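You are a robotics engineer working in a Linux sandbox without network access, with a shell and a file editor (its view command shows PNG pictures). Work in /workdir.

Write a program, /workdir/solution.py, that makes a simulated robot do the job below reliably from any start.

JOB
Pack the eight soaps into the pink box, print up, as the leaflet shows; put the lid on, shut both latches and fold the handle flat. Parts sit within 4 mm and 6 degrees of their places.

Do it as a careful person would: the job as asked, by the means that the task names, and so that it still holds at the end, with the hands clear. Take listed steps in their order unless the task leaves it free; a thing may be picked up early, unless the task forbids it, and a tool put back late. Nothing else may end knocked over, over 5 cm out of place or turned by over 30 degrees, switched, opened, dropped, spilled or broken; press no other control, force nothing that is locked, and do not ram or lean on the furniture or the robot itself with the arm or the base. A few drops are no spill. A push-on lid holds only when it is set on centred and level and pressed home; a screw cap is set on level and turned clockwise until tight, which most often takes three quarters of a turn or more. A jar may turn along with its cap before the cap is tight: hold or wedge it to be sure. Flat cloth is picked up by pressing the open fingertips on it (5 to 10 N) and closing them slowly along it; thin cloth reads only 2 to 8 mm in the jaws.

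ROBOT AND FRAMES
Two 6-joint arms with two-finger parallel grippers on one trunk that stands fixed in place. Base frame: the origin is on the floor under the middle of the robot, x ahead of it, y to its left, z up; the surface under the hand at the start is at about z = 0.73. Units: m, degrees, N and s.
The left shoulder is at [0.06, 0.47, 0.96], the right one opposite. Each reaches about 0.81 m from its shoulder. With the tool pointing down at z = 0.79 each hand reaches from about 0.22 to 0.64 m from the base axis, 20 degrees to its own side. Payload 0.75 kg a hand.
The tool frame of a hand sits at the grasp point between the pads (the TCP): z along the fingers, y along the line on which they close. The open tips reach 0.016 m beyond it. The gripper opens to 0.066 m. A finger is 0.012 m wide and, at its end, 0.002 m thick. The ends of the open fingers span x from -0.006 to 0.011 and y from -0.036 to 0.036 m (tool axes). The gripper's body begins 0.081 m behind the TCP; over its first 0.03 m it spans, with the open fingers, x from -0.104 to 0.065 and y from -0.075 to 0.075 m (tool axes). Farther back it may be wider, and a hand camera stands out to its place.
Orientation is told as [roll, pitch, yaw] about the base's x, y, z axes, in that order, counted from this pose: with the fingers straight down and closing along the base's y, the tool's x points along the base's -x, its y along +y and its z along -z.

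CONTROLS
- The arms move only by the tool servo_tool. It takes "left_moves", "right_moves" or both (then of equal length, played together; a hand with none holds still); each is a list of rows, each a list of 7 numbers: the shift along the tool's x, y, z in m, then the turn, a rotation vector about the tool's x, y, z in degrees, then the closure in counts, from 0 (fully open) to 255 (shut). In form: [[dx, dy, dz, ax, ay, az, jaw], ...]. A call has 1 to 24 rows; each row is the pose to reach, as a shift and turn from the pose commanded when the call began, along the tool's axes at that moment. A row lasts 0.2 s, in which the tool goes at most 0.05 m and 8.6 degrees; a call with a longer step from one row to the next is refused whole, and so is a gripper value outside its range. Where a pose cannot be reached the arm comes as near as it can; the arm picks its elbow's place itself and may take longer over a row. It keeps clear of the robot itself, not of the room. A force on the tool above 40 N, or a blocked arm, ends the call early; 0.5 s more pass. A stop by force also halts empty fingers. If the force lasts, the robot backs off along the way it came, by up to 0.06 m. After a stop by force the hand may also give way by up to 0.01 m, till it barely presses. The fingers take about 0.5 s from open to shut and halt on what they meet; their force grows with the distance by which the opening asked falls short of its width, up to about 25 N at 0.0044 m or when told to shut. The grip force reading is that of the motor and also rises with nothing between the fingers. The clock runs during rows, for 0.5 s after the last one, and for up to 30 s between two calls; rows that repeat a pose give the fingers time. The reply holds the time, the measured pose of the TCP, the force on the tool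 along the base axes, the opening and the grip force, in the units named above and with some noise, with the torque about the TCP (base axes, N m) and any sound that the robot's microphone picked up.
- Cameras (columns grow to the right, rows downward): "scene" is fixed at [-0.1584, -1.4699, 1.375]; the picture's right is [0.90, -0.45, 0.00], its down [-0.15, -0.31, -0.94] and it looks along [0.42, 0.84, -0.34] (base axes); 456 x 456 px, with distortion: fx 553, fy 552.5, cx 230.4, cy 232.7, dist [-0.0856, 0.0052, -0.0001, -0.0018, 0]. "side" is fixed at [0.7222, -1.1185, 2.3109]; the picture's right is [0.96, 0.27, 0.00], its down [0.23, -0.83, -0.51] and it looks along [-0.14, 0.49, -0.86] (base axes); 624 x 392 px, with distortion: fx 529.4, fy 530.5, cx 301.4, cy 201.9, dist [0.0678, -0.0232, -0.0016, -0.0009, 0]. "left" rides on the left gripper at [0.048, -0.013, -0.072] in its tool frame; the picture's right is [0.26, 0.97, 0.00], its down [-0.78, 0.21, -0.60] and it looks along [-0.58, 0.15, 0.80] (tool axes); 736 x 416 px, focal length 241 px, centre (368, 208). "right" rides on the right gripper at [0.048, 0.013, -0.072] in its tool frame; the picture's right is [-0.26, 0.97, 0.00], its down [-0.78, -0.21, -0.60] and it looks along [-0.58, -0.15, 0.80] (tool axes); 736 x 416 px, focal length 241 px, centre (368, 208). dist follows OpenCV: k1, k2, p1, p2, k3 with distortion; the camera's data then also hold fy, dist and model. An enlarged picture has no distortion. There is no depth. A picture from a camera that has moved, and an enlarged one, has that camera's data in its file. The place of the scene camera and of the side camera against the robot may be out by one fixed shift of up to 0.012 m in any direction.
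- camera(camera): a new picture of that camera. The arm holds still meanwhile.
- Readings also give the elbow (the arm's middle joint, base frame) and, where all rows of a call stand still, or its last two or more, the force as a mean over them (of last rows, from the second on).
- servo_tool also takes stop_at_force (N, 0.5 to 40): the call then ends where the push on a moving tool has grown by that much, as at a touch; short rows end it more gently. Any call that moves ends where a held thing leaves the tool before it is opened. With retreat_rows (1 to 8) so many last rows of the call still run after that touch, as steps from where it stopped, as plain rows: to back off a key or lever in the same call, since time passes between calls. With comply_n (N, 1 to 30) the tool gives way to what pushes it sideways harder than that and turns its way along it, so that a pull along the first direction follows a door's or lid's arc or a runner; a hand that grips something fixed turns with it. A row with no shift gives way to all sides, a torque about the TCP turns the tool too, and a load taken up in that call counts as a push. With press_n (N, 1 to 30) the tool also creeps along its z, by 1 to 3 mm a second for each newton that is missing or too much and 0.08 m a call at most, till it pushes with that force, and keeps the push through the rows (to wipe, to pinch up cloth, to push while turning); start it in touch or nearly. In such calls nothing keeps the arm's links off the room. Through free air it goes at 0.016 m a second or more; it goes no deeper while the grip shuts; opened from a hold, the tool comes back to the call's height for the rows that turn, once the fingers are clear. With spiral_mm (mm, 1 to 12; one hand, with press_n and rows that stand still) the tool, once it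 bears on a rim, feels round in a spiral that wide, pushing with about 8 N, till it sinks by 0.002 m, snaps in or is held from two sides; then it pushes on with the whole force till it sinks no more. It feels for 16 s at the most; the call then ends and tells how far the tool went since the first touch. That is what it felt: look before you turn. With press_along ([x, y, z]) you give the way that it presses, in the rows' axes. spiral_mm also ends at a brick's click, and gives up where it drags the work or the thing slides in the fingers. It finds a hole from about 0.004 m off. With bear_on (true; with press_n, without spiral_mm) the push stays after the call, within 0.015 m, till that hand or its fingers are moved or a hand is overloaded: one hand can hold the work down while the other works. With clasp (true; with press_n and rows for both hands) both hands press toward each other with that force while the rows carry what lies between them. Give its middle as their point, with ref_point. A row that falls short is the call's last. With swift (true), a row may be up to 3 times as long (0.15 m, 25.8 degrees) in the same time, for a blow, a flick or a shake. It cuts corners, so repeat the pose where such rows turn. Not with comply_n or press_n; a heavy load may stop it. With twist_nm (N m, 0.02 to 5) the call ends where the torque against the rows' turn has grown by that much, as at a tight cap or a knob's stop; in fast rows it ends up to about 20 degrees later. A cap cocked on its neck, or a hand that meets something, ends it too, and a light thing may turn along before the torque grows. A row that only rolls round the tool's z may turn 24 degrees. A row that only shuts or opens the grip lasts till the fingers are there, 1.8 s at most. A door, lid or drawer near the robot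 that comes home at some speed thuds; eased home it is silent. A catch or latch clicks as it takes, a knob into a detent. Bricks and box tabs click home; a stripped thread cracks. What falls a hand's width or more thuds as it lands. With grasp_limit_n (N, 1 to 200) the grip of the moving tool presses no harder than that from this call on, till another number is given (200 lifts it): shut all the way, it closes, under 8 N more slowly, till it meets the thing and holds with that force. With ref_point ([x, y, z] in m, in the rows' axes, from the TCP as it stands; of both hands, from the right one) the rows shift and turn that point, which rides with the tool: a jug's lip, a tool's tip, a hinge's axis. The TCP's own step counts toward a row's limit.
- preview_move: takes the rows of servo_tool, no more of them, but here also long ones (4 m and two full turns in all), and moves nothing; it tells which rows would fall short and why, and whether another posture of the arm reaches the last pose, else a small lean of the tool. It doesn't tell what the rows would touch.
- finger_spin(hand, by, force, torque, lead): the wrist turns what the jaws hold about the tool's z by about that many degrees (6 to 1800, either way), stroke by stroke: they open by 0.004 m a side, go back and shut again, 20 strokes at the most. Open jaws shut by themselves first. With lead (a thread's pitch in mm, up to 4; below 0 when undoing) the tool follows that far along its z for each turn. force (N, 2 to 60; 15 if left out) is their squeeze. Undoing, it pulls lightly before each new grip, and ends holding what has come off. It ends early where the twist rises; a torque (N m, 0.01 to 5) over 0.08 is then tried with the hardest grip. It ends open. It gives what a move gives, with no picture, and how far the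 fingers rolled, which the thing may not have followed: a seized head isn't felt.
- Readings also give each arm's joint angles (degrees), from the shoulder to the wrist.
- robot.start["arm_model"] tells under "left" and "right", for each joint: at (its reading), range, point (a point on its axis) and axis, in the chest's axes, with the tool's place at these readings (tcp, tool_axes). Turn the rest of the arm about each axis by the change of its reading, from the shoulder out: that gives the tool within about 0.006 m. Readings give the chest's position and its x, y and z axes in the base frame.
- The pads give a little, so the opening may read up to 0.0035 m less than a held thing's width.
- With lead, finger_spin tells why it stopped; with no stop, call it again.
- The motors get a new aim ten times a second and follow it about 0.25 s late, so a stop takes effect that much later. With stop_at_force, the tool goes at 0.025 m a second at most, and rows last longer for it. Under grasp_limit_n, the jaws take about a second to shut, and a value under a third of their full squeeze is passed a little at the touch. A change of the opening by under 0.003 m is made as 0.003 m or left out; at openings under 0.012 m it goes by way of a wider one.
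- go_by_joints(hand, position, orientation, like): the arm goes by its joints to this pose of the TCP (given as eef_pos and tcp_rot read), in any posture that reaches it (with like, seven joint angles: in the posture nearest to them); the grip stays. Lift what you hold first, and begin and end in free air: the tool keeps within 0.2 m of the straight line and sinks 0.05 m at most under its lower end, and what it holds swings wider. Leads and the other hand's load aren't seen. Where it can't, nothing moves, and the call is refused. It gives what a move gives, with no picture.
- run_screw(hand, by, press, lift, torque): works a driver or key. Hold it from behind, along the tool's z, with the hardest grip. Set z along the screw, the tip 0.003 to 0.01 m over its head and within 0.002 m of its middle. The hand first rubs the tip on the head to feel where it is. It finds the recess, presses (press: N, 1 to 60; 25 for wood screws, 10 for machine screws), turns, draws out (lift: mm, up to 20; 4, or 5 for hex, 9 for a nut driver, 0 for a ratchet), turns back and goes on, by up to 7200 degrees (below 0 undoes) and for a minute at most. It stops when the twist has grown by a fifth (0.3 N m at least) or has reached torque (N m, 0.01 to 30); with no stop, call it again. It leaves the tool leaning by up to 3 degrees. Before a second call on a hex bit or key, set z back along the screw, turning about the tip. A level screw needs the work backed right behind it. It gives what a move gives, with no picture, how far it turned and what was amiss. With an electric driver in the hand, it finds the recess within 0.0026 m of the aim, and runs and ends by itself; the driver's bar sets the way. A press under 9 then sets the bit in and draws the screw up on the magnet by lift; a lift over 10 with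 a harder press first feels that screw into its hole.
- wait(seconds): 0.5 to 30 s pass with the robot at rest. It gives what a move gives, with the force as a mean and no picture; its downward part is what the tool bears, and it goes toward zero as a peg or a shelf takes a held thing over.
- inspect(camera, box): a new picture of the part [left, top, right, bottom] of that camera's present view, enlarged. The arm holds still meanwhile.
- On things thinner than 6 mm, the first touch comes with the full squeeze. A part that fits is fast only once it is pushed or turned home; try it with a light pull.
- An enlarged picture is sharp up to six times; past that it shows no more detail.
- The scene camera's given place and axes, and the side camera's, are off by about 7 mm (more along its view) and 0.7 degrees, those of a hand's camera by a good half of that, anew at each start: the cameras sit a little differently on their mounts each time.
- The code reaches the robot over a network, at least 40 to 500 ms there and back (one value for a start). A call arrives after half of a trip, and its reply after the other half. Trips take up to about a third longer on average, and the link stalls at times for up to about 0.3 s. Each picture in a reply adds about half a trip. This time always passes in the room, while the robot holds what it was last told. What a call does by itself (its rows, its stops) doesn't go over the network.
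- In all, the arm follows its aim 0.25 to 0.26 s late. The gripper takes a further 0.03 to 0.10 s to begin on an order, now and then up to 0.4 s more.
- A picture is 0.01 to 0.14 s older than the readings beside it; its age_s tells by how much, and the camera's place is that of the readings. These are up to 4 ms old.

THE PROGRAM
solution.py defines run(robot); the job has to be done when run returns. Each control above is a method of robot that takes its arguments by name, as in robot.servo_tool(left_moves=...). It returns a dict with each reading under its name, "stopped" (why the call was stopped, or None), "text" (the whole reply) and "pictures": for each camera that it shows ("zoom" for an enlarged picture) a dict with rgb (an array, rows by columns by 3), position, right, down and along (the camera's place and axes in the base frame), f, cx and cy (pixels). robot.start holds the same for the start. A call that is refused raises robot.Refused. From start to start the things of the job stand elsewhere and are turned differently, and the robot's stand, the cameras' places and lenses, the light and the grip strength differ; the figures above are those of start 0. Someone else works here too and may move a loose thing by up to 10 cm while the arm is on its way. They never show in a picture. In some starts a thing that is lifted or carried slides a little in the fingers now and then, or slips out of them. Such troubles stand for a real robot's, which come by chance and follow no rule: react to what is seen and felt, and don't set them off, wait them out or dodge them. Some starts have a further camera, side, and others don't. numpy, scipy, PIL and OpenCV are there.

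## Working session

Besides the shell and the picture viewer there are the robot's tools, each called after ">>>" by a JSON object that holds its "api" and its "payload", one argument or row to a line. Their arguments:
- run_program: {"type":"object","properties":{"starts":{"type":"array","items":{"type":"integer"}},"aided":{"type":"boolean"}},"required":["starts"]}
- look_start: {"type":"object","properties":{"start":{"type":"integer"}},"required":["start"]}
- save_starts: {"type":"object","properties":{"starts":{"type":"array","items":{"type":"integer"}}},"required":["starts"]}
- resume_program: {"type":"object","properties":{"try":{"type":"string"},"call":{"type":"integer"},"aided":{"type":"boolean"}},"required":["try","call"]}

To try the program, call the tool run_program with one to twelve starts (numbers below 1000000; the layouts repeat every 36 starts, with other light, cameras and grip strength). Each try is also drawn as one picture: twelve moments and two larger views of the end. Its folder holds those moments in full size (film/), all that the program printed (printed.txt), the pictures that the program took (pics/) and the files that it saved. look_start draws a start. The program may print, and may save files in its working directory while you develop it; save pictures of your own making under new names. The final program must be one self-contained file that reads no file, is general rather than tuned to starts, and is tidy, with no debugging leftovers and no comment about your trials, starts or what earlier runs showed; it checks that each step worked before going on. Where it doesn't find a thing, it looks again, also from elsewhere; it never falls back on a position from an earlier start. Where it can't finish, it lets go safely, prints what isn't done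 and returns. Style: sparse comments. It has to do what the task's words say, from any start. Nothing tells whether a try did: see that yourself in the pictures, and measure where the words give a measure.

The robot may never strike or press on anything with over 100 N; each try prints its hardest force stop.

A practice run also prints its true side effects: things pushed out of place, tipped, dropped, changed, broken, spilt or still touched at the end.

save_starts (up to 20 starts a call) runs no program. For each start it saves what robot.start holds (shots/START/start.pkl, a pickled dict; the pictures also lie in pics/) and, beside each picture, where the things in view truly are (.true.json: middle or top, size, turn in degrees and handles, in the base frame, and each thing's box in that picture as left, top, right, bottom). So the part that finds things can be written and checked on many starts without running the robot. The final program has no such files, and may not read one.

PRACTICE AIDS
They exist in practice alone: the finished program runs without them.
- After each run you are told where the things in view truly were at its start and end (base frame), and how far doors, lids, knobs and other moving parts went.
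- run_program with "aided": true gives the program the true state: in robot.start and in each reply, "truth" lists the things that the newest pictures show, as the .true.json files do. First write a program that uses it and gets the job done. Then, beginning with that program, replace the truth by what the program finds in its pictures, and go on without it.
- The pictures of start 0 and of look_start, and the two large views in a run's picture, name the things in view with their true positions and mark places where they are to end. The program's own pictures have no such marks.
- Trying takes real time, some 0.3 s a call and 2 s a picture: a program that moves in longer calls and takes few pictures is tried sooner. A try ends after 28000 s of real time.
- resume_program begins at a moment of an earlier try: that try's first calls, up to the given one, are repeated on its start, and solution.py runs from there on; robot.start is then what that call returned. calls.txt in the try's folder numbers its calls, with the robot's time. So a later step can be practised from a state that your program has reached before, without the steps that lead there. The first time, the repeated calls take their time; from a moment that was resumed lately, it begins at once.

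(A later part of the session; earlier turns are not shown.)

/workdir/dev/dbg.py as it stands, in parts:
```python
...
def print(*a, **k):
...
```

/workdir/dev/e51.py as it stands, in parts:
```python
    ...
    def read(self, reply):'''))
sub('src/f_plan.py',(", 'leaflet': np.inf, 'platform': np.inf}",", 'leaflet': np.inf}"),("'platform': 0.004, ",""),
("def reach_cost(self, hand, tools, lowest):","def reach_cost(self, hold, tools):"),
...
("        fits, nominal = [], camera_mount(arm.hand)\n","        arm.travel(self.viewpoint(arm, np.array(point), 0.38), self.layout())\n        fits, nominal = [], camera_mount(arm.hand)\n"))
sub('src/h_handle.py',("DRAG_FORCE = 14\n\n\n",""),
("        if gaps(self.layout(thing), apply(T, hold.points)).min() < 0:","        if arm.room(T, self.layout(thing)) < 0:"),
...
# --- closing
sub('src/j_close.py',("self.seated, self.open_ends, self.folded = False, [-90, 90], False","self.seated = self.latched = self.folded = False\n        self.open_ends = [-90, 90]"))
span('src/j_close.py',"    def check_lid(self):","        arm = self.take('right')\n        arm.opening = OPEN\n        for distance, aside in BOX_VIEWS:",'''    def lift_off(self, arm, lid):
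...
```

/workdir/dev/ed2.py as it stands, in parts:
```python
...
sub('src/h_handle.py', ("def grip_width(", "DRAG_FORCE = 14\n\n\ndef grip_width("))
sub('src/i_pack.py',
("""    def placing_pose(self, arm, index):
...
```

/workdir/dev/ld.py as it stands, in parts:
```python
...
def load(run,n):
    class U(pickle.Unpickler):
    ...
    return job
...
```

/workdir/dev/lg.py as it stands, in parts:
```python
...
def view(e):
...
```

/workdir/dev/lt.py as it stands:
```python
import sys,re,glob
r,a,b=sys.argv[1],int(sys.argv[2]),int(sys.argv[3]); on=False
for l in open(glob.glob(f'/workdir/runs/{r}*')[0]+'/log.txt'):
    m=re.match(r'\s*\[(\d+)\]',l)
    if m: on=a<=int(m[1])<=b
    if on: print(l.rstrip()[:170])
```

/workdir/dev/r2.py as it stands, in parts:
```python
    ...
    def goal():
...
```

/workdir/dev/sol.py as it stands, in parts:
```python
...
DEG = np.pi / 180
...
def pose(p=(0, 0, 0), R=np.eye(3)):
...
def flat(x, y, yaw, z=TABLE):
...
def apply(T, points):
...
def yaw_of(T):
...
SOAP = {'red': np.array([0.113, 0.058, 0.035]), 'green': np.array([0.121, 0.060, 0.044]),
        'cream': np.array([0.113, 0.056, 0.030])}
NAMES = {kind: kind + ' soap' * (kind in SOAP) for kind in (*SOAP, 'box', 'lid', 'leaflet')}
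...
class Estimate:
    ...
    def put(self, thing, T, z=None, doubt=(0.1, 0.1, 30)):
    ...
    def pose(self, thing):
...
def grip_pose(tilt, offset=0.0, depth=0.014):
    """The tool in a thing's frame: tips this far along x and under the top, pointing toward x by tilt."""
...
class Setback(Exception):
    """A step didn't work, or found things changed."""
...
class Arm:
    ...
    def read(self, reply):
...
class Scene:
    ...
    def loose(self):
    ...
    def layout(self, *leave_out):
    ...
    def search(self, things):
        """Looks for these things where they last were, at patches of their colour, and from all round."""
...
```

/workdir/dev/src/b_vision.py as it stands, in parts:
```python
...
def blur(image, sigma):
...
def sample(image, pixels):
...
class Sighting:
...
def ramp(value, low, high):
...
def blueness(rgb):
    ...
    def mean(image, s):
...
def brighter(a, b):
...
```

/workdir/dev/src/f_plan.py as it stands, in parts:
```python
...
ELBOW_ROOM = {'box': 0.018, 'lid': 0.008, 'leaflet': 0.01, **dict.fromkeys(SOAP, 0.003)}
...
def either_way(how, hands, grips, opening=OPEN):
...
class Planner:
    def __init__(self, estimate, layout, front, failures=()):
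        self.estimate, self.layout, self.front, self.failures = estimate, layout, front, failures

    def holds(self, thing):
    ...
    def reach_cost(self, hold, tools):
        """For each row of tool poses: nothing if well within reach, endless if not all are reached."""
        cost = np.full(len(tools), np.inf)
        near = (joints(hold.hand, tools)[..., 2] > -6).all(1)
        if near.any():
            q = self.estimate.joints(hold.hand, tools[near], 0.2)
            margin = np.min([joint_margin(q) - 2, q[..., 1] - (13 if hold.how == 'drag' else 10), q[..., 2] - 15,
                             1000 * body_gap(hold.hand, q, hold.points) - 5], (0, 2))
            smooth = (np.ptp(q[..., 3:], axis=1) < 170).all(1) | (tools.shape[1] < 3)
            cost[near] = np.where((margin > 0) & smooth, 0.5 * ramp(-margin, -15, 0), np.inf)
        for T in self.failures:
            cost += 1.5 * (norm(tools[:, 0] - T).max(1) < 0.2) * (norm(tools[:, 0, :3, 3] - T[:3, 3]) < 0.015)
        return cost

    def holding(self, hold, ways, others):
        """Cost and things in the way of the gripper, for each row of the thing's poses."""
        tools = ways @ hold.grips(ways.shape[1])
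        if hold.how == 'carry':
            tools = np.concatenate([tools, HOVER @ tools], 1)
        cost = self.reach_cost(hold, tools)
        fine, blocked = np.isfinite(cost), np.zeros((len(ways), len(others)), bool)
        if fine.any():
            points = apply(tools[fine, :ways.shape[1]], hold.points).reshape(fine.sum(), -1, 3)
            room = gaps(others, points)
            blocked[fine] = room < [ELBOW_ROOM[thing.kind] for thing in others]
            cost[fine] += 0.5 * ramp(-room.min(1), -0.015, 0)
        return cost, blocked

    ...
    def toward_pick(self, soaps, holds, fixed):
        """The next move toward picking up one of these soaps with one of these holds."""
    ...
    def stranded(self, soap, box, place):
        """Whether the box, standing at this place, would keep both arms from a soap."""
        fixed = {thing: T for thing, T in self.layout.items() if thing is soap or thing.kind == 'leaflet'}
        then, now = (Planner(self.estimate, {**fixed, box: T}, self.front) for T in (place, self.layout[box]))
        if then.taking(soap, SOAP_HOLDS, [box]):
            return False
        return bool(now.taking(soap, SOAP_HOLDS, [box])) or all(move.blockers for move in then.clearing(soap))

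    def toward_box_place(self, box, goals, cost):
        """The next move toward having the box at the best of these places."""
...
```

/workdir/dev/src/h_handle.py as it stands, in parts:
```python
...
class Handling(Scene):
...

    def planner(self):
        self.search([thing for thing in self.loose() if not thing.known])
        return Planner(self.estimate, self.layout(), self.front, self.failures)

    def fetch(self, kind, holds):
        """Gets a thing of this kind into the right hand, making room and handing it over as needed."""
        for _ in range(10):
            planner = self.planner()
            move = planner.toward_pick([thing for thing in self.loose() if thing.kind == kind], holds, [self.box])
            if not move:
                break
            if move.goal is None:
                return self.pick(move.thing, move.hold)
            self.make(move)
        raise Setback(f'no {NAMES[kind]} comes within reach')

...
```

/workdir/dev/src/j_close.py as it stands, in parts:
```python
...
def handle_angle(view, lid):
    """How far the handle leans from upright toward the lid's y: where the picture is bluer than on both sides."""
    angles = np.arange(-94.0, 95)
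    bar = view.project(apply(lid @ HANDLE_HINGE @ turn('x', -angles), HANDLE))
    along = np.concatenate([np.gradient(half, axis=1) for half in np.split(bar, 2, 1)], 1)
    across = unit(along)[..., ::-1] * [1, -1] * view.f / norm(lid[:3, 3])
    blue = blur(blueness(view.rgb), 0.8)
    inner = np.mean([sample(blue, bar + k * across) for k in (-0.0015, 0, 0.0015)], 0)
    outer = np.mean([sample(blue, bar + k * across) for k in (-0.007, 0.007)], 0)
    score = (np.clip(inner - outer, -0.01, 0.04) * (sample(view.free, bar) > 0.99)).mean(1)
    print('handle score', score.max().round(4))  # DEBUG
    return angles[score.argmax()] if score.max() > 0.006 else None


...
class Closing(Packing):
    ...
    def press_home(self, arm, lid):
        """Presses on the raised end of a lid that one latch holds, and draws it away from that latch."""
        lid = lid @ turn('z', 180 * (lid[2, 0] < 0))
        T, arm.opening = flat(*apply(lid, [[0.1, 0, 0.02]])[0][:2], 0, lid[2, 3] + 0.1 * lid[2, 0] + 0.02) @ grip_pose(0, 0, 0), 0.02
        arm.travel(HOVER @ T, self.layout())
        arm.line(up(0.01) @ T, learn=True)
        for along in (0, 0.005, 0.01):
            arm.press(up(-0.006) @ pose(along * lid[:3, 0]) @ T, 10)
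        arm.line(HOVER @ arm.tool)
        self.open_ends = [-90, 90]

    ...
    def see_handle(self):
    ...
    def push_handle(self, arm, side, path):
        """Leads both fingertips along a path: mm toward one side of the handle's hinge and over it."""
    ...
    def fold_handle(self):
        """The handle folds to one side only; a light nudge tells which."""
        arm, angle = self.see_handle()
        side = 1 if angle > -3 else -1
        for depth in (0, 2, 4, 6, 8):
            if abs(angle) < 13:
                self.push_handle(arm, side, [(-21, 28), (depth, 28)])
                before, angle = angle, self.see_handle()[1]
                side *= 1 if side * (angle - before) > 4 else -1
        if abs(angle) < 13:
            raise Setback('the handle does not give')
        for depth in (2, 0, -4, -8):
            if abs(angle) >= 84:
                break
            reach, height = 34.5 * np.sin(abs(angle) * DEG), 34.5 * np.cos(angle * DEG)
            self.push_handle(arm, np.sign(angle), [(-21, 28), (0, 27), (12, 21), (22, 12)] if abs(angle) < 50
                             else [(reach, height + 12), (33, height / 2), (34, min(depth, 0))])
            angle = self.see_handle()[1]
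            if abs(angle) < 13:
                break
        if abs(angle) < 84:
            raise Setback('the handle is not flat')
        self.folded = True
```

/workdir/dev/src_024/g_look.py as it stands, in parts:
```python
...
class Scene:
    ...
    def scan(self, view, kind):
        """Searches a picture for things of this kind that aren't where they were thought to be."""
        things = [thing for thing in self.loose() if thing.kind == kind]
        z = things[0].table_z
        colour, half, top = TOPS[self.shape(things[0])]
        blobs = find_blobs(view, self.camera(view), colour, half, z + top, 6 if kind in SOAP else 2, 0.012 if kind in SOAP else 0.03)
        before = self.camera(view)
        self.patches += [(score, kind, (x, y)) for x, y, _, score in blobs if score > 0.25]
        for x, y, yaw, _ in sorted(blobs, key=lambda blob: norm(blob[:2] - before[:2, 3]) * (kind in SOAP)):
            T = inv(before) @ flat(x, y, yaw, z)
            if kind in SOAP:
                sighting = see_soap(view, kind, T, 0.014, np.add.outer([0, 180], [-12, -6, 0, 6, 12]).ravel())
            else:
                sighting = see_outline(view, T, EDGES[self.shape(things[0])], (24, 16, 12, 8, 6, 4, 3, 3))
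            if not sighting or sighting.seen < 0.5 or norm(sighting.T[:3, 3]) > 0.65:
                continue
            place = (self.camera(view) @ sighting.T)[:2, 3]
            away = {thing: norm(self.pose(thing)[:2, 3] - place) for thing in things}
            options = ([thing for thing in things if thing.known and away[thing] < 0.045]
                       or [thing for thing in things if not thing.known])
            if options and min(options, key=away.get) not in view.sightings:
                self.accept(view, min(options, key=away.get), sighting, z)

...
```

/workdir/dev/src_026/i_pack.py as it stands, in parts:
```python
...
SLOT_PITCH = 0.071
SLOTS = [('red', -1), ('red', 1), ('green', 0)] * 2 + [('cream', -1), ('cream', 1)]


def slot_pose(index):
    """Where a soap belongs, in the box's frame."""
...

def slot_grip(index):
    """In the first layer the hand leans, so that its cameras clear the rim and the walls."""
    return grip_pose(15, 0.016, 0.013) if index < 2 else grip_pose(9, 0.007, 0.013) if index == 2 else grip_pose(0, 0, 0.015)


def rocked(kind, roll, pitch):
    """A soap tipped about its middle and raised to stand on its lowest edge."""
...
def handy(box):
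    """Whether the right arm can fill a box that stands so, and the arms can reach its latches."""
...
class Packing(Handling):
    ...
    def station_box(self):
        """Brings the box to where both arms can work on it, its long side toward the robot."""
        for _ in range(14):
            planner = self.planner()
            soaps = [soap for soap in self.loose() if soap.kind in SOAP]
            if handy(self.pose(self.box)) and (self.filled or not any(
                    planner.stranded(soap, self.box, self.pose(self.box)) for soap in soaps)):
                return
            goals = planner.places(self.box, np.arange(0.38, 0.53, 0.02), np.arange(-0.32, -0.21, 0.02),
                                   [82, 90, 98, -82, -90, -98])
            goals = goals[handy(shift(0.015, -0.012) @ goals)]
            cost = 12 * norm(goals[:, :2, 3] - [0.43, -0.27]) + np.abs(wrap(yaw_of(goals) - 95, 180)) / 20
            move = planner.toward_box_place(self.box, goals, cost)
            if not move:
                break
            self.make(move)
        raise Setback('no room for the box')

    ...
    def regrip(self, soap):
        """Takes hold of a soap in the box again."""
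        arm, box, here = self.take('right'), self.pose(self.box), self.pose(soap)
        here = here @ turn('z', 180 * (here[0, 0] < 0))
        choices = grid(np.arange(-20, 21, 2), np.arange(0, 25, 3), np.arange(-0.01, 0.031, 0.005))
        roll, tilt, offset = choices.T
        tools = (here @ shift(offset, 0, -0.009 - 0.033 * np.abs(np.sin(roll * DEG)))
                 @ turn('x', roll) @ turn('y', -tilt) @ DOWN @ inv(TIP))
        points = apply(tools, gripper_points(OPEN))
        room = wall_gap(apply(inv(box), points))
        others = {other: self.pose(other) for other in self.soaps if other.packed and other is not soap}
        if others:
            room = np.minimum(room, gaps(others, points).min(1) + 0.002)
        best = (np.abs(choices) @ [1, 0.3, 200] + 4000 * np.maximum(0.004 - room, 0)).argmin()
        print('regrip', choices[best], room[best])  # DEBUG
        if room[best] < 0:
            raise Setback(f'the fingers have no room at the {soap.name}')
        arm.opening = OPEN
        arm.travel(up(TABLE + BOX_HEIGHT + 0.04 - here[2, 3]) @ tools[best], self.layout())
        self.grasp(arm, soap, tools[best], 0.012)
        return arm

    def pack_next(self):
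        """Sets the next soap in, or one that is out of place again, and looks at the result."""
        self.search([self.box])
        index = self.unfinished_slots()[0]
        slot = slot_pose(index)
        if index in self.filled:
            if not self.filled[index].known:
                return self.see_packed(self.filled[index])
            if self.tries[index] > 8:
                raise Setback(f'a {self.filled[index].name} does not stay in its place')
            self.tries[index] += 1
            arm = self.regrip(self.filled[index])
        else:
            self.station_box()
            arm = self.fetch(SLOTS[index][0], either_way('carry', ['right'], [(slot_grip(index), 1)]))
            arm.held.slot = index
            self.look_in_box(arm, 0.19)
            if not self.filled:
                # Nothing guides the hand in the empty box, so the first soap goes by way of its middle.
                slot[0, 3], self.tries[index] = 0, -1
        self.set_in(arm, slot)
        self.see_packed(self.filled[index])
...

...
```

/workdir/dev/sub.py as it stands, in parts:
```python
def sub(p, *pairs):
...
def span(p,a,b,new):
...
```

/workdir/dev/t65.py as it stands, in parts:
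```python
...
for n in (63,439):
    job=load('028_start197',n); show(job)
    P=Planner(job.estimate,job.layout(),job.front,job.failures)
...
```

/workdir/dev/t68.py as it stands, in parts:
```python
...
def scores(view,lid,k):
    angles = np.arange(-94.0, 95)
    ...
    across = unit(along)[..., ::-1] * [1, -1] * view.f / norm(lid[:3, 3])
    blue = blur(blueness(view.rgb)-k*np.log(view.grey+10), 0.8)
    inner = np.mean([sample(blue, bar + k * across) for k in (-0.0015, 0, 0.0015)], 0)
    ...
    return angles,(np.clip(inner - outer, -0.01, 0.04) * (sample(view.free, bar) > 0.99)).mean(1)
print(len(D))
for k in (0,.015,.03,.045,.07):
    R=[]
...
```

```bash
cd /workdir/dev; cat >> t68.py <<'EOF'
print()
out=[]
for r,n,t,v,T in D:
    row=[]
    for k in (0,.015,.03):
        a,s=scores(v,T,k); b=a[s.argmax()]; row.append((float(b),round(float(s.max()),4),round(float(s[np.abs(a-b)>20].max()/s.max()),2)))
    if max(abs(abs(x[0])-(90-t)) for x in row)>8 or row[1][2]>.55 or row[0][1]<.007: print(r,n,round(90-t,1),row)
pickle.dump([(r,n,t,T) for r,n,t,v,T in D],open('handles.pkl','wb'))
EOF
python t68.py | tail -n +8
```

```text
022_start108 509 64.7 [(73.0, 0.0081, 0.41), (74.0, 0.0077, 0.4), (86.0, 0.0085, 0.61)]
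022_start109 547 90.0 [(-94.0, 0.0096, 0.12), (-94.0, 0.0065, 0.32), (-79.0, 0.0047, 0.67)]
024_start113 510 68.3 [(75.0, 0.0089, 0.42), (77.0, 0.0078, 0.44), (84.0, 0.0078, 0.45)]
024_start115 606 30.9 [(37.0, 0.0116, 0.8), (37.0, 0.0125, 0.81), (37.0, 0.0134, 0.81)]
024_start131 575 63.1 [(-69.0, 0.011, 0.63), (-69.0, 0.0105, 0.56), (-71.0, 0.0101, 0.5)]
026_start122 632 32.1 [(39.0, 0.009, 0.86), (39.0, 0.01, 0.83), (40.0, 0.0111, 0.77)]
026_start123 549 -2.0 [(-15.0, 0.0051, 0.47), (-14.0, 0.0062, 0.48), (-14.0, 0.0073, 0.54)]
026_start123 558 -2.0 [(-71.0, 0.0037, 0.98), (-71.0, 0.0045, 0.98), (-71.0, 0.0053, 0.99)]
026_start123 560 -2.0 [(-6.0, 0.0069, 0.28), (-6.0, 0.0072, 0.24), (-6.0, 0.0076, 0.39)]
026_start123 569 -2.0 [(-66.0, 0.0049, 0.65), (-66.0, 0.0058, 0.75), (-66.0, 0.0067, 0.83)]
026_start123 595 -1.9 [(-6.0, 0.0069, 0.27), (-6.0, 0.0075, 0.34), (-6.0, 0.008, 0.4)]
026_start123 608 -2.0 [(-8.0, 0.0062, 0.25), (-8.0, 0.0066, 0.28), (-8.0, 0.0071, 0.42)]
026_start123 610 -2.0 [(-5.0, 0.0066, 0.33), (-5.0, 0.0066, 0.29), (-4.0, 0.0066, 0.24)]
026_start123 624 -2.0 [(-4.0, 0.0064, 0.44), (-4.0, 0.0069, 0.39), (-4.0, 0.0075, 0.35)]
026_start123 637 -2.0 [(-3.0, 0.0069, 0.16), (-3.0, 0.0074, 0.12), (-3.0, 0.0078, 0.21)]
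026_start139 696 60.2 [(72.0, 0.0115, 0.36), (73.0, 0.0117, 0.39), (76.0, 0.0122, 0.47)]
026_start140 607 90.0 [(94.0, 0.0095, 0.23), (94.0, 0.0059, 0.44), (80.0, 0.0041, 0.8)]
026_start143 552 35.8 [(45.0, 0.0099, 0.74), (44.0, 0.0109, 0.68), (44.0, 0.012, 0.68)]
026_start143 562 34.8 [(43.0, 0.0102, 0.68), (46.0, 0.0112, 0.78), (46.0, 0.0122, 0.78)]
026_start143 565 34.8 [(43.0, 0.0111, 0.68), (44.0, 0.0121, 0.65), (44.0, 0.0131, 0.67)]
026_start146 586 90.0 [(94.0, 0.0086, 0.22), (94.0, 0.0051, 0.29), (79.0, 0.0039, 0.66)]
028_start181 587 64.8 [(72.0, 0.0131, 0.47), (72.0, 0.0123, 0.41), (73.0, 0.0115, 0.43)]
028_start191 686 90.0 [(-94.0, 0.0099, 0.23), (-94.0, 0.0061, 0.54), (-79.0, 0.005, 0.94)]
028_start195 608 -2.0 [(2.0, 0.0068, 0.44), (3.0, 0.0082, 0.31), (3.0, 0.0097, 0.21)]
028_start195 620 19.1 [(-26.0, 0.0065, 0.47), (-25.0, 0.0077, 0.53), (-24.0, 0.0089, 0.58)]
028_start198 519 63.9 [(65.0, 0.0119, 0.63), (68.0, 0.011, 0.59), (68.0, 0.0102, 0.55)]
028_start208 622 63.6 [(-64.0, 0.0114, 0.61), (-66.0, 0.0107, 0.56), (-67.0, 0.01, 0.49)]
028_start214 571 2.7 [(-9.0, 0.0041, 0.38), (-6.0, 0.0054, 0.28), (-2.0, 0.0075, 0.26)]
028_start214 574 2.7 [(-3.0, 0.0051, 0.47), (-3.0, 0.0065, 0.37), (-2.0, 0.0079, 0.31)]
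028_start214 577 2.7 [(-6.0, 0.0055, 0.59), (-4.0, 0.0066, 0.52), (-3.0, 0.0081, 0.44)]
028_start214 580 2.7 [(-9.0, 0.0058, 0.31), (-7.0, 0.0068, 0.31), (-3.0, 0.0085, 0.34)]
028_start214 583 2.7 [(-3.0, 0.0068, 0.44), (-2.0, 0.0088, 0.33), (-2.0, 0.0107, 0.27)]
028_start214 596 13.4 [(-12.0, 0.0059, 0.29), (-12.0, 0.0075, 0.38), (-12.0, 0.0091, 0.45)]
028_start214 599 13.4 [(-14.0, 0.0065, 0.55), (-13.0, 0.0078, 0.5), (-12.0, 0.0092, 0.47)]
028_start214 611 62.5 [(-63.0, 0.0096, 0.65), (-64.0, 0.0087, 0.61), (-65.0, 0.0079, 0.57)]
```

```bash
cd /workdir/dev; python - <<'EOF'
s=open('t68.py').read()
a=s.index("    blue = blur("); b=s.index("print(len(D))")
s=s[:a]+'''    inner = np.mean([sample(view.rgb, bar + j * across) for j in (-0.0015, 0, 0.0015)], 0)
    outer = np.mean([sample(view.rgb, bar + j * across) for j in (-0.007, 0.007)], 0)
    c = blueness(inner) - blueness(outer) + k * ramp(brighter(outer, inner), 0, 0.3)
    return angles,(np.clip(c, -0.01, 0.04) * (sample(view.free, bar) > 0.99)).mean(1)
'''+s[b:]
s=s.replace('(0,.015,.03,.045,.07)','(0,.003,.005,.008,.012)').replace('(0,.015,.03)','(0,.005,.008)')
open('t69.py','w').write(s)
EOF
python t69.py
```

```text
167
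0 err flat [-2.  0.  4.] up [-2.4  5.  75. ] rest [-3.4  1.  11.8] score [0.0042 0.0066 0.0116] second [0.0038 0.0075 0.0097] ratio [0.34 0.66 0.98]
0.003 err flat [-2.  1.  4.] up [-2.4  6.  74. ] rest [-3.4  1.  12.8] score [0.005  0.0073 0.0122] second [0.0043 0.008  0.0105] ratio [0.36 0.67 0.94]
0.005 err flat [-2.  2.  4.] up [-2.4  6.  74. ] rest [-3.4  1.  12.8] score [0.0056 0.0076 0.0126] second [0.0047 0.0084 0.0109] ratio [0.37 0.67 0.92]
0.008 err flat [-2.  3.  4.] up [-2.4  5.  74. ] rest [-3.4  1.3 15.8] score [0.0066 0.0085 0.0136] second [0.0054 0.0092 0.0116] ratio [0.4  0.69 0.92]
0.012 err flat [-2.  3.  4.] up [-2.7  5.  73. ] rest [-3.4  1.5 22.3] score [0.0078 0.0091 0.0149] second [0.0065 0.0103 0.0126] ratio [0.43 0.7  0.93]

022_start103 606 61.1 [(63.0, 0.0117, 0.63), (63.0, 0.0118, 0.63), (64.0, 0.0119, 0.65)]
022_start108 509 64.7 [(73.0, 0.009, 0.46), (73.0, 0.0092, 0.57), (73.0, 0.0093, 0.72)]
022_start112 414 18.7 [(18.0, 0.0153, 0.55), (19.0, 0.017, 0.57), (20.0, 0.0181, 0.58)]
024_start105 648 63.4 [(68.0, 0.01, 0.55), (68.0, 0.0102, 0.57), (68.0, 0.0103, 0.59)]
024_start115 606 30.9 [(37.0, 0.012, 0.81), (37.0, 0.0135, 0.81), (37.0, 0.0144, 0.81)]
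024_start115 615 63.4 [(68.0, 0.0116, 0.59), (68.0, 0.0118, 0.6), (68.0, 0.0119, 0.61)]
024_start125 627 17.5 [(19.0, 0.0109, 0.55), (20.0, 0.0127, 0.57), (20.0, 0.0137, 0.59)]
024_start125 637 63.3 [(67.0, 0.01, 0.55), (67.0, 0.0102, 0.56), (67.0, 0.0103, 0.58)]
024_start131 575 63.1 [(-71.0, 0.0121, 0.6), (-71.0, 0.0124, 0.6), (-71.0, 0.0125, 0.6)]
026_start122 632 32.1 [(38.0, 0.0096, 0.88), (39.0, 0.011, 0.84), (39.0, 0.0118, 0.82)]
026_start123 549 -2.0 [(-15.0, 0.0057, 0.48), (-13.0, 0.0071, 0.57), (-12.0, 0.0081, 0.61)]
026_start123 558 -2.0 [(-73.0, 0.0042, 0.98), (-72.0, 0.0056, 0.92), (-72.0, 0.0066, 0.92)]
026_start123 569 -2.0 [(-66.0, 0.0053, 0.66), (-66.0, 0.0067, 0.77), (-66.0, 0.0075, 0.82)]
026_start123 598 -1.9 [(-6.0, 0.0085, 0.3), (-7.0, 0.0092, 0.29), (-7.0, 0.0096, 0.28)]
026_start123 608 -2.0 [(-3.0, 0.0065, 0.3), (-8.0, 0.0075, 0.34), (-8.0, 0.0082, 0.43)]
026_start123 624 -2.0 [(-4.0, 0.0068, 0.49), (-4.0, 0.0076, 0.48), (-4.0, 0.0081, 0.48)]
026_start123 646 -2.0 [(-6.0, 0.0076, 0.19), (-6.0, 0.0082, 0.26), (-7.0, 0.0085, 0.29)]
026_start127 642 63.7 [(-67.0, 0.0111, 0.65), (-68.0, 0.0114, 0.66), (-68.0, 0.0117, 0.66)]
026_start139 696 60.2 [(72.0, 0.0124, 0.5), (73.0, 0.0132, 0.49), (76.0, 0.0138, 0.51)]
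026_start139 706 90.0 [(89.0, 0.0135, 0.52), (92.0, 0.0144, 0.56), (93.0, 0.0153, 0.57)]
026_start143 552 35.8 [(45.0, 0.0107, 0.73), (45.0, 0.0122, 0.72), (45.0, 0.0132, 0.72)]
026_start143 562 34.8 [(43.0, 0.0108, 0.66), (43.0, 0.0123, 0.68), (43.0, 0.0132, 0.69)]
026_start143 565 34.8 [(44.0, 0.012, 0.63), (44.0, 0.0134, 0.65), (44.0, 0.0143, 0.67)]
028_start181 587 64.8 [(73.0, 0.0149, 0.49), (73.0, 0.015, 0.5), (73.0, 0.0151, 0.5)]
028_start195 632 63.6 [(-71.0, 0.0086, 0.6), (-71.0, 0.0087, 0.61), (-71.0, 0.0088, 0.61)]
028_start198 519 63.9 [(70.0, 0.0116, 0.67), (70.0, 0.0117, 0.68), (69.0, 0.0117, 0.69)]
028_start208 622 63.6 [(-61.0, 0.0114, 0.69), (-68.0, 0.0117, 0.7), (-68.0, 0.0119, 0.7)]
028_start214 571 2.7 [(-16.0, 0.0049, 0.39), (-6.0, 0.006, 0.39), (-3.0, 0.0076, 0.4)]
028_start214 574 2.7 [(-3.0, 0.005, 0.57), (-3.0, 0.0071, 0.5), (-3.0, 0.0083, 0.49)]
028_start214 577 2.7 [(-6.0, 0.0064, 0.61), (-6.0, 0.0078, 0.6), (-4.0, 0.0087, 0.61)]
028_start214 580 2.7 [(-10.0, 0.0063, 0.39), (-9.0, 0.0074, 0.42), (-3.0, 0.0088, 0.41)]
028_start214 596 13.4 [(-11.0, 0.0064, 0.38), (-11.0, 0.0084, 0.54), (-11.0, 0.0096, 0.6)]
028_start214 599 13.4 [(-15.0, 0.0067, 0.6), (-11.0, 0.0084, 0.58), (-11.0, 0.0095, 0.56)]
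028_start214 611 62.5 [(-61.0, 0.0093, 0.67), (-61.0, 0.0094, 0.68), (-61.0, 0.0094, 0.68)]
028_start215 577 61.8 [(62.0, 0.0102, 0.55), (62.0, 0.0102, 0.56), (68.0, 0.0103, 0.6)]
```

```bash
cd /workdir/dev; python lt.py 028_start196 425 472; grep -h "^lid \[" ../runs/028_*/log.txt
```

```text
   [426] r sees   tip in lid [ 0.4  3.1 35.2] [ 0.7 -1.5 -1.3]
   [432] r sees   tip in lid [ 0.6  5.3 39. ] [ 0.9 -2.4 -0.2]
   [438] r sees   tip in lid [ 0.4 10.4 37.8] [ 1.7 -1.6 -0.1]
lid [  0.2   0.5 148.1] 0.9 [ 0.7 -2.6 13.6] [([0.372, -0.26, 0.885], -82.0, 4), ([0.367, -0.261, 0.805], -82.0, 0)]
   [441] r sees   tip in lid [ 0.5  8.4 38. ] [ 1.4 -2.  -0. ]
   [447] r sees   tip in lid [ 0.6  6.2 38.3] [ 1.  -2.6 -0.1]
   [452] r sees   tip in lid [ 1.   4.8 40.6] [ 0.8 -4.  -0.5]
lid [  1.8   6.3 141.7] 1.9 [-0.1 -1.  16.4] [([0.372, -0.263, 0.889], -82.0, 4), ([0.367, -0.261, 0.805], -82.0, 0)]
   [455] r sees   tip in lid [ 1.   3.2 40.3] [ 0.5 -4.3 -0.3]
   [463] r sees   tip in lid [ 1.   3.  40.5] [ 0.5 -4.3 -0.2]
   [472] r sees   tip in lid [ 0.3  2.9 40.6] [ 0.4 -1.3 -0.1]
lid [ -4.3   5.4 141.7] 2.8 [ 2.6  1.9 11.2] [([0.369, -0.256, 0.889], -82.0, 4), ([0.367, -0.261, 0.805], -82.0, 0)]
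lid [ -1.3  -0.7 145.9] 2.1 [ 3.7  0.3 14.6] [([0.433, -0.229, 0.885], 100.0, 2), ([0.435, -0.231, 0.805], -80.0, 0)]
lid [  2.4   0.2 140.6] 0.4 [ 2.3 -0.3 10.8] [([0.435, -0.233, 0.88], 100.0, 0), ([0.435, -0.231, 0.805], -80.0, 0)]
lid [  1.9   0.3 146.9] 2.1 [-1.4 -0.4 19.6] [([0.427, -0.32, 0.885], -84.0, 2), ([0.429, -0.322, 0.805], -84.0, 0)]
lid [  4.    5.7 145.5] 1.1 [ 2.7 -0.3 17. ] [([0.432, -0.322, 0.885], -84.0, 3), ([0.429, -0.322, 0.805], -84.0, 0)]
lid [ -2.3   1.1 146.8] 2.5 [ 0.4 -1.2 18.6] [([0.429, -0.316, 0.885], -84.0, 2), ([0.429, -0.322, 0.805], -84.0, 0)]
lid [ -0.9   8.  149.4] 1.6 [-0.4 -0.6 16.2] [([0.432, -0.319, 0.889], -84.0, 4), ([0.429, -0.322, 0.805], -84.0, 0)]
lid [  1.2   0.9 140.7] 1.1 [-0.7 -3.   6.2] [([0.43, -0.32, 0.88], -84.0, 0), ([0.429, -0.322, 0.805], -84.0, 0)]
lid [ -0.6  -0.9 140.9] 0.8 [-0.5 -2.7  8.3] [([0.411, -0.272, 0.88], 100.0, 0), ([0.411, -0.273, 0.805], 100.0, 0)]
lid [ -0.3  -2.4 140.3] 0.1 [1.4 0.3 8.9] [([0.45, -0.235, 0.88], 99.0, 0), ([0.449, -0.233, 0.805], 99.0, 0)]
lid [  0.2   0.5 148.1] 0.9 [ 0.7 -2.6 13.6] [([0.372, -0.26, 0.885], -82.0, 4), ([0.367, -0.261, 0.805], -82.0, 0)]
lid [  1.8   6.3 141.7] 1.9 [-0.1 -1.  16.4] [([0.372, -0.263, 0.889], -82.0, 4), ([0.367, -0.261, 0.805], -82.0, 0)]
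lid [ -4.3   5.4 141.7] 2.8 [ 2.6  1.9 11.2] [([0.369, -0.256, 0.889], -82.0, 4), ([0.367, -0.261, 0.805], -82.0, 0)]
lid [ -1.9   4.9 138.8] 0.4 [0.6 0.6 2.1] [([0.369, -0.26, 0.886], -82.0, 4), ([0.367, -0.261, 0.805], -82.0, 0)]
lid [ -0.7   1.6 141.1] 0.6 [-0.5 -1.9  9. ] [([0.368, -0.26, 0.88], -82.0, 0), ([0.367, -0.261, 0.805], -82.0, 0)]
lid [ -0.7   0.8 140.9] 0.3 [-0.9 -1.   8.6] [([0.439, -0.234, 0.88], 98.0, 0), ([0.439, -0.236, 0.805], 98.0, 0)]
lid [ -0.9  -2.  140.6] 0.4 [-0.5 -0.6 10.1] [([0.416, -0.265, 0.88], -84.0, 0), ([0.414, -0.264, 0.805], -84.0, 0)]
lid [ -0.1  -0.1 140.6] 0.2 [ 0.  -0.7  9.4] [([0.426, -0.261, 0.88], 98.0, 0), ([0.427, -0.262, 0.805], -82.0, 0)]
lid [  0.   -1.4 140.3] 0.5 [-0.7 -1.3 12.5] [([0.451, -0.281, 0.88], -83.0, 0), ([0.449, -0.283, 0.805], 97.0, 0)]
lid [ -1.4   0.1 140.5] 0.2 [ 0.2 -1.2  8.3] [([0.399, -0.206, 0.88], 91.0, 0), ([0.399, -0.208, 0.805], -89.0, 0)]
lid [ -0.7   0.5 141.5] 0.5 [-0.4  0.1  7.5] [([0.404, -0.258, 0.88], 98.0, 0), ([0.403, -0.259, 0.805], -82.0, 0)]
```

```bash
cd /workdir/dev; cp -r src src_028; cat > e55.py <<'EOF'
from sub import *
sub('src/j_close.py',
('''    """How far the handle leans from upright toward the lid's y: where the picture is bluer than on both sides."""''',
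 '''    """How far the handle leans from upright toward the lid's y: it is bluer and darker than the lid beside it."""'''),
('''    blue = blur(blueness(view.rgb), 0.8)
    inner = np.mean([sample(blue, bar + k * across) for k in (-0.0015, 0, 0.0015)], 0)
    outer = np.mean([sample(blue, bar + k * across) for k in (-0.007, 0.007)], 0)
    score = (np.clip(inner - outer, -0.01, 0.04) * (sample(view.free, bar) > 0.99)).mean(1)
''','''    inner = np.mean([sample(view.rgb, bar + k * across) for k in (-0.0015, 0, 0.0015)], 0)
    outer = np.mean([sample(view.rgb, bar + k * across) for k in (-0.007, 0.007)], 0)
    contrast = blueness(inner) - blueness(outer) + 0.008 * ramp(brighter(outer, inner), 0, 0.3)
    score = (np.clip(contrast, -0.01, 0.04) * (sample(view.free, bar) > 0.99)).mean(1)
'''),
('score.max() > 0.006','score.max() > 0.0058'))
span('src/j_close.py','''        if abs(angle) < 13:
            raise Setback('the handle does not give')''',None,'''        for depth in (0, 0, -4, -8):
            if abs(angle) < 13:
                break
            if abs(angle) < 50:
                self.push_handle(arm, np.sign(angle), [(-21, 28), (0, 27), (12, 21), (22, 12)])
                angle = self.see_handle()[1]
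                continue
            reach, height = 34.5 * np.sin(abs(angle) * DEG), 34.5 * np.cos(angle * DEG)
            self.push_handle(arm, np.sign(angle), [(reach, height + 12), (33, height / 2), (34, depth)])
            angle = self.see_handle()[1]
            self.folded = abs(angle) >= 84
            if self.folded:
                return
        raise Setback('the handle does not fold flat')


''')
sub('src/j_close.py',
('''        T, arm.opening = flat(*apply(lid, [[0.1, 0, 0.02]])[0][:2], 0, lid[2, 3] + 0.1 * lid[2, 0] + 0.02) @ grip_pose(0, 0, 0), 0.02
''','''        T, arm.opening = pose(apply(lid, [[0.1, 0, 0.02]])[0]) @ grip_pose(0, 0, 0), 0.02
'''))
sub('src/i_pack.py',
('''def slot_grip(index):
    """In the first layer the hand leans, so that its cameras clear the rim and the walls."""
    return grip_pose(15, 0.016, 0.013) if index < 2 else grip_pose(9, 0.007, 0.013) if index == 2 else grip_pose(0, 0, 0.015)


''',''),
('''('cream', -1), ('cream', 1)]
''','''('cream', -1), ('cream', 1)]
# Tilt, offset and depth of the grip. In the first layer the hand leans, so that its cameras clear the rim and the walls.
SLOT_GRIPS = [(15, 0.016, 0.013)] * 2 + [(9, 0.007, 0.013)] + [(0, 0, 0.015)] * 5
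'''),
("[(slot_grip(index), 1)]","[(grip_pose(*SLOT_GRIPS[index]), 1)]"),
("""        best = (np.abs(choices) @ [1, 0.3, 200] + 4000 * np.maximum(0.004 - room, 0)).argmin()
""","""        unusual = np.abs(choices - [0, *SLOT_GRIPS[soap.slot][:2]]) @ [1, 0.3, 200]
        best = (unusual + 4000 * np.maximum(0.004 - room, 0)).argmin()
"""),
('''            planner = self.planner()
            soaps = [soap for soap in self.loose() if soap.kind in SOAP]
            if handy(self.pose(self.box)) and (self.filled or not any(
                    planner.stranded(soap, self.box, self.pose(self.box)) for soap in soaps)):
                return
''','''            planner, bold = self.planners()
            judge, here = bold if self.filled else planner, self.pose(self.box)
            if handy(here) and not any(judge.stranded(soap, self.box, here) for soap in self.loose() if soap.kind in SOAP):
                return
'''),
('''            move = planner.toward_box_place(self.box, goals, cost)
''','''            move = planner.toward_box_place(self.box, goals, cost) or bold.toward_box_place(self.box, goals, cost)
'''))
sub('src/h_handle.py',
('''    def planner(self):
        self.search([thing for thing in self.loose() if not thing.known])
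        return Planner(self.estimate, self.layout(), self.front, self.failures)
''','''    def planners(self):
        """A cautious planner, and a bold one for when that finds no way."""
        self.search([thing for thing in self.loose() if not thing.known])
        return [Planner(self.estimate, self.layout(), self.front, self.failures, bold) for bold in (False, True)]
'''),
('''            planner = self.planner()
            move = planner.toward_pick([thing for thing in self.loose() if thing.kind == kind], holds, [self.box])
''','''            things = [thing for thing in self.loose() if thing.kind == kind]
            move = next(filter(None, (planner.toward_pick(things, holds, [self.box]) for planner in self.planners())), None)
'''))
sub('src/f_plan.py',
('''front, failures=()):
        self.estimate, self.layout, self.front, self.failures = estimate, layout, front, failures
''','''front, failures=(), bold=False):
        self.estimate, self.layout, self.front, self.failures, self.bold = estimate, layout, front, failures, bold
'''),
('np.where((margin > 0) & smooth,','np.where((margin > -2.5 * self.bold) & smooth,'),
('room < [ELBOW_ROOM[thing.kind] for thing in others]','room < [ELBOW_ROOM[thing.kind] / (1 + self.bold) for thing in others]'),
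('Planner(self.estimate, {**fixed, box: T}, self.front) for T in (place, self.layout[box]))','Planner(self.estimate, {**fixed, box: T}, self.front, (), self.bold)\n                     for T in (place, self.layout[box]))'))
EOF
python e55.py; cd ..; python dev/build.py dev/dbg.py dev/r1.py; cd dev; cat > t70.py <<'EOF'
from ld import *
import time
job=load('028_start197',439)
for t in job.things+[job.leaflet]: t.name=NAMES[t.kind]
P,B=job.planners(); s=[t for t in job.loose() if t.kind=='cream'][0]
for p in (P,B):
    t=time.time(); print(p.stranded(s,job.box,job.pose(job.box)),time.time()-t)
    m=p.toward_pick([s],either_way('carry',['right'],[(grip_pose(0,0,.015),1)]),[job.box]); print(m and (m.hold.how,m.hold.hand,m.hold.cost,m.goal[:2,3]))
# with only the cautious planner: what would the box stationing do?
job.make=lambda m:(print('move',m.thing.kind,m.hold.how,m.hold.hand,m.goal[:2,3],yaw_of(m.goal)),job.estimate.put(m.thing,m.goal))
job.planners=lambda:[Planner(job.estimate,job.layout(),job.front,job.failures)]*2
job.station_box()
EOF
python t70.py
```

```text
True 1.4512083530426025
None
False 1.838606834411621
('drag', 'left', 3.1833333333333336, array([ 0.369, -0.018]))
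move box slide right [ 0.412 -0.266] 159.3366541349164
move cream carry right [0.39 0.05] 90.0
move box slide right [ 0.42 -0.26] 98.0
```

```bash
cd /workdir/runs; grep -H "^Setback" 02[1-8]_*/log.txt | sed 's/.*Setback: //' | sort | uniq -c | sort -rn; grep -c "move box" 02[2468]_*/log.txt | grep -v ":1" 
```

```text
     29 the right arm was stopped
     19 no red soap comes within reach
     19 a latch has not shut
     12 the box is not where it was
     12 not found: green soap
     10 the right arm finds no clear way
     10 the red soap does not follow the fingers
     10 not found: box
     10 no cream soap comes within reach
     10 a finger landed on the red soap
      9 the red soap lies elsewhere
      8 the left arm was stopped
      7 the fingers missed the red soap
      6 the red soap is not where it was
      6 the lid does not go down
      6 the green soap lies elsewhere
      5 the handle is not flat
      5 the cream soap lies elsewhere
      5 not found: red soap
      4 the right arm cannot reach
      4 the handle is not seen
      2 the green soap is not where it was
      2 no room for the box
      2 a latch is out of reach
      2 a finger landed on the green soap
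      2 025_start104/log.txt:Setback something is in the way at the red soap
      1 the red soap sits badly in the fingers
      1 the red soap is not seen in the fingers
      1 the red soap does not go down
      1 the lid lay askew
      1 something is in the way at the red soap
      1 a finger landed on the cream soap
022_start102/log.txt:0
022_start106/log.txt:0
022_start107/log.txt:2
022_start112/log.txt:0
024_start106/log.txt:0
024_start110/log.txt:2
024_start111/log.txt:2
024_start115/log.txt:2
024_start119/log.txt:0
024_start125/log.txt:2
024_start131/log.txt:2
026_start136/log.txt:2
026_start146/log.txt:2
026_start147/log.txt:2
026_start155/log.txt:2
028_start191/log.txt:2
028_start208/log.txt:2
```

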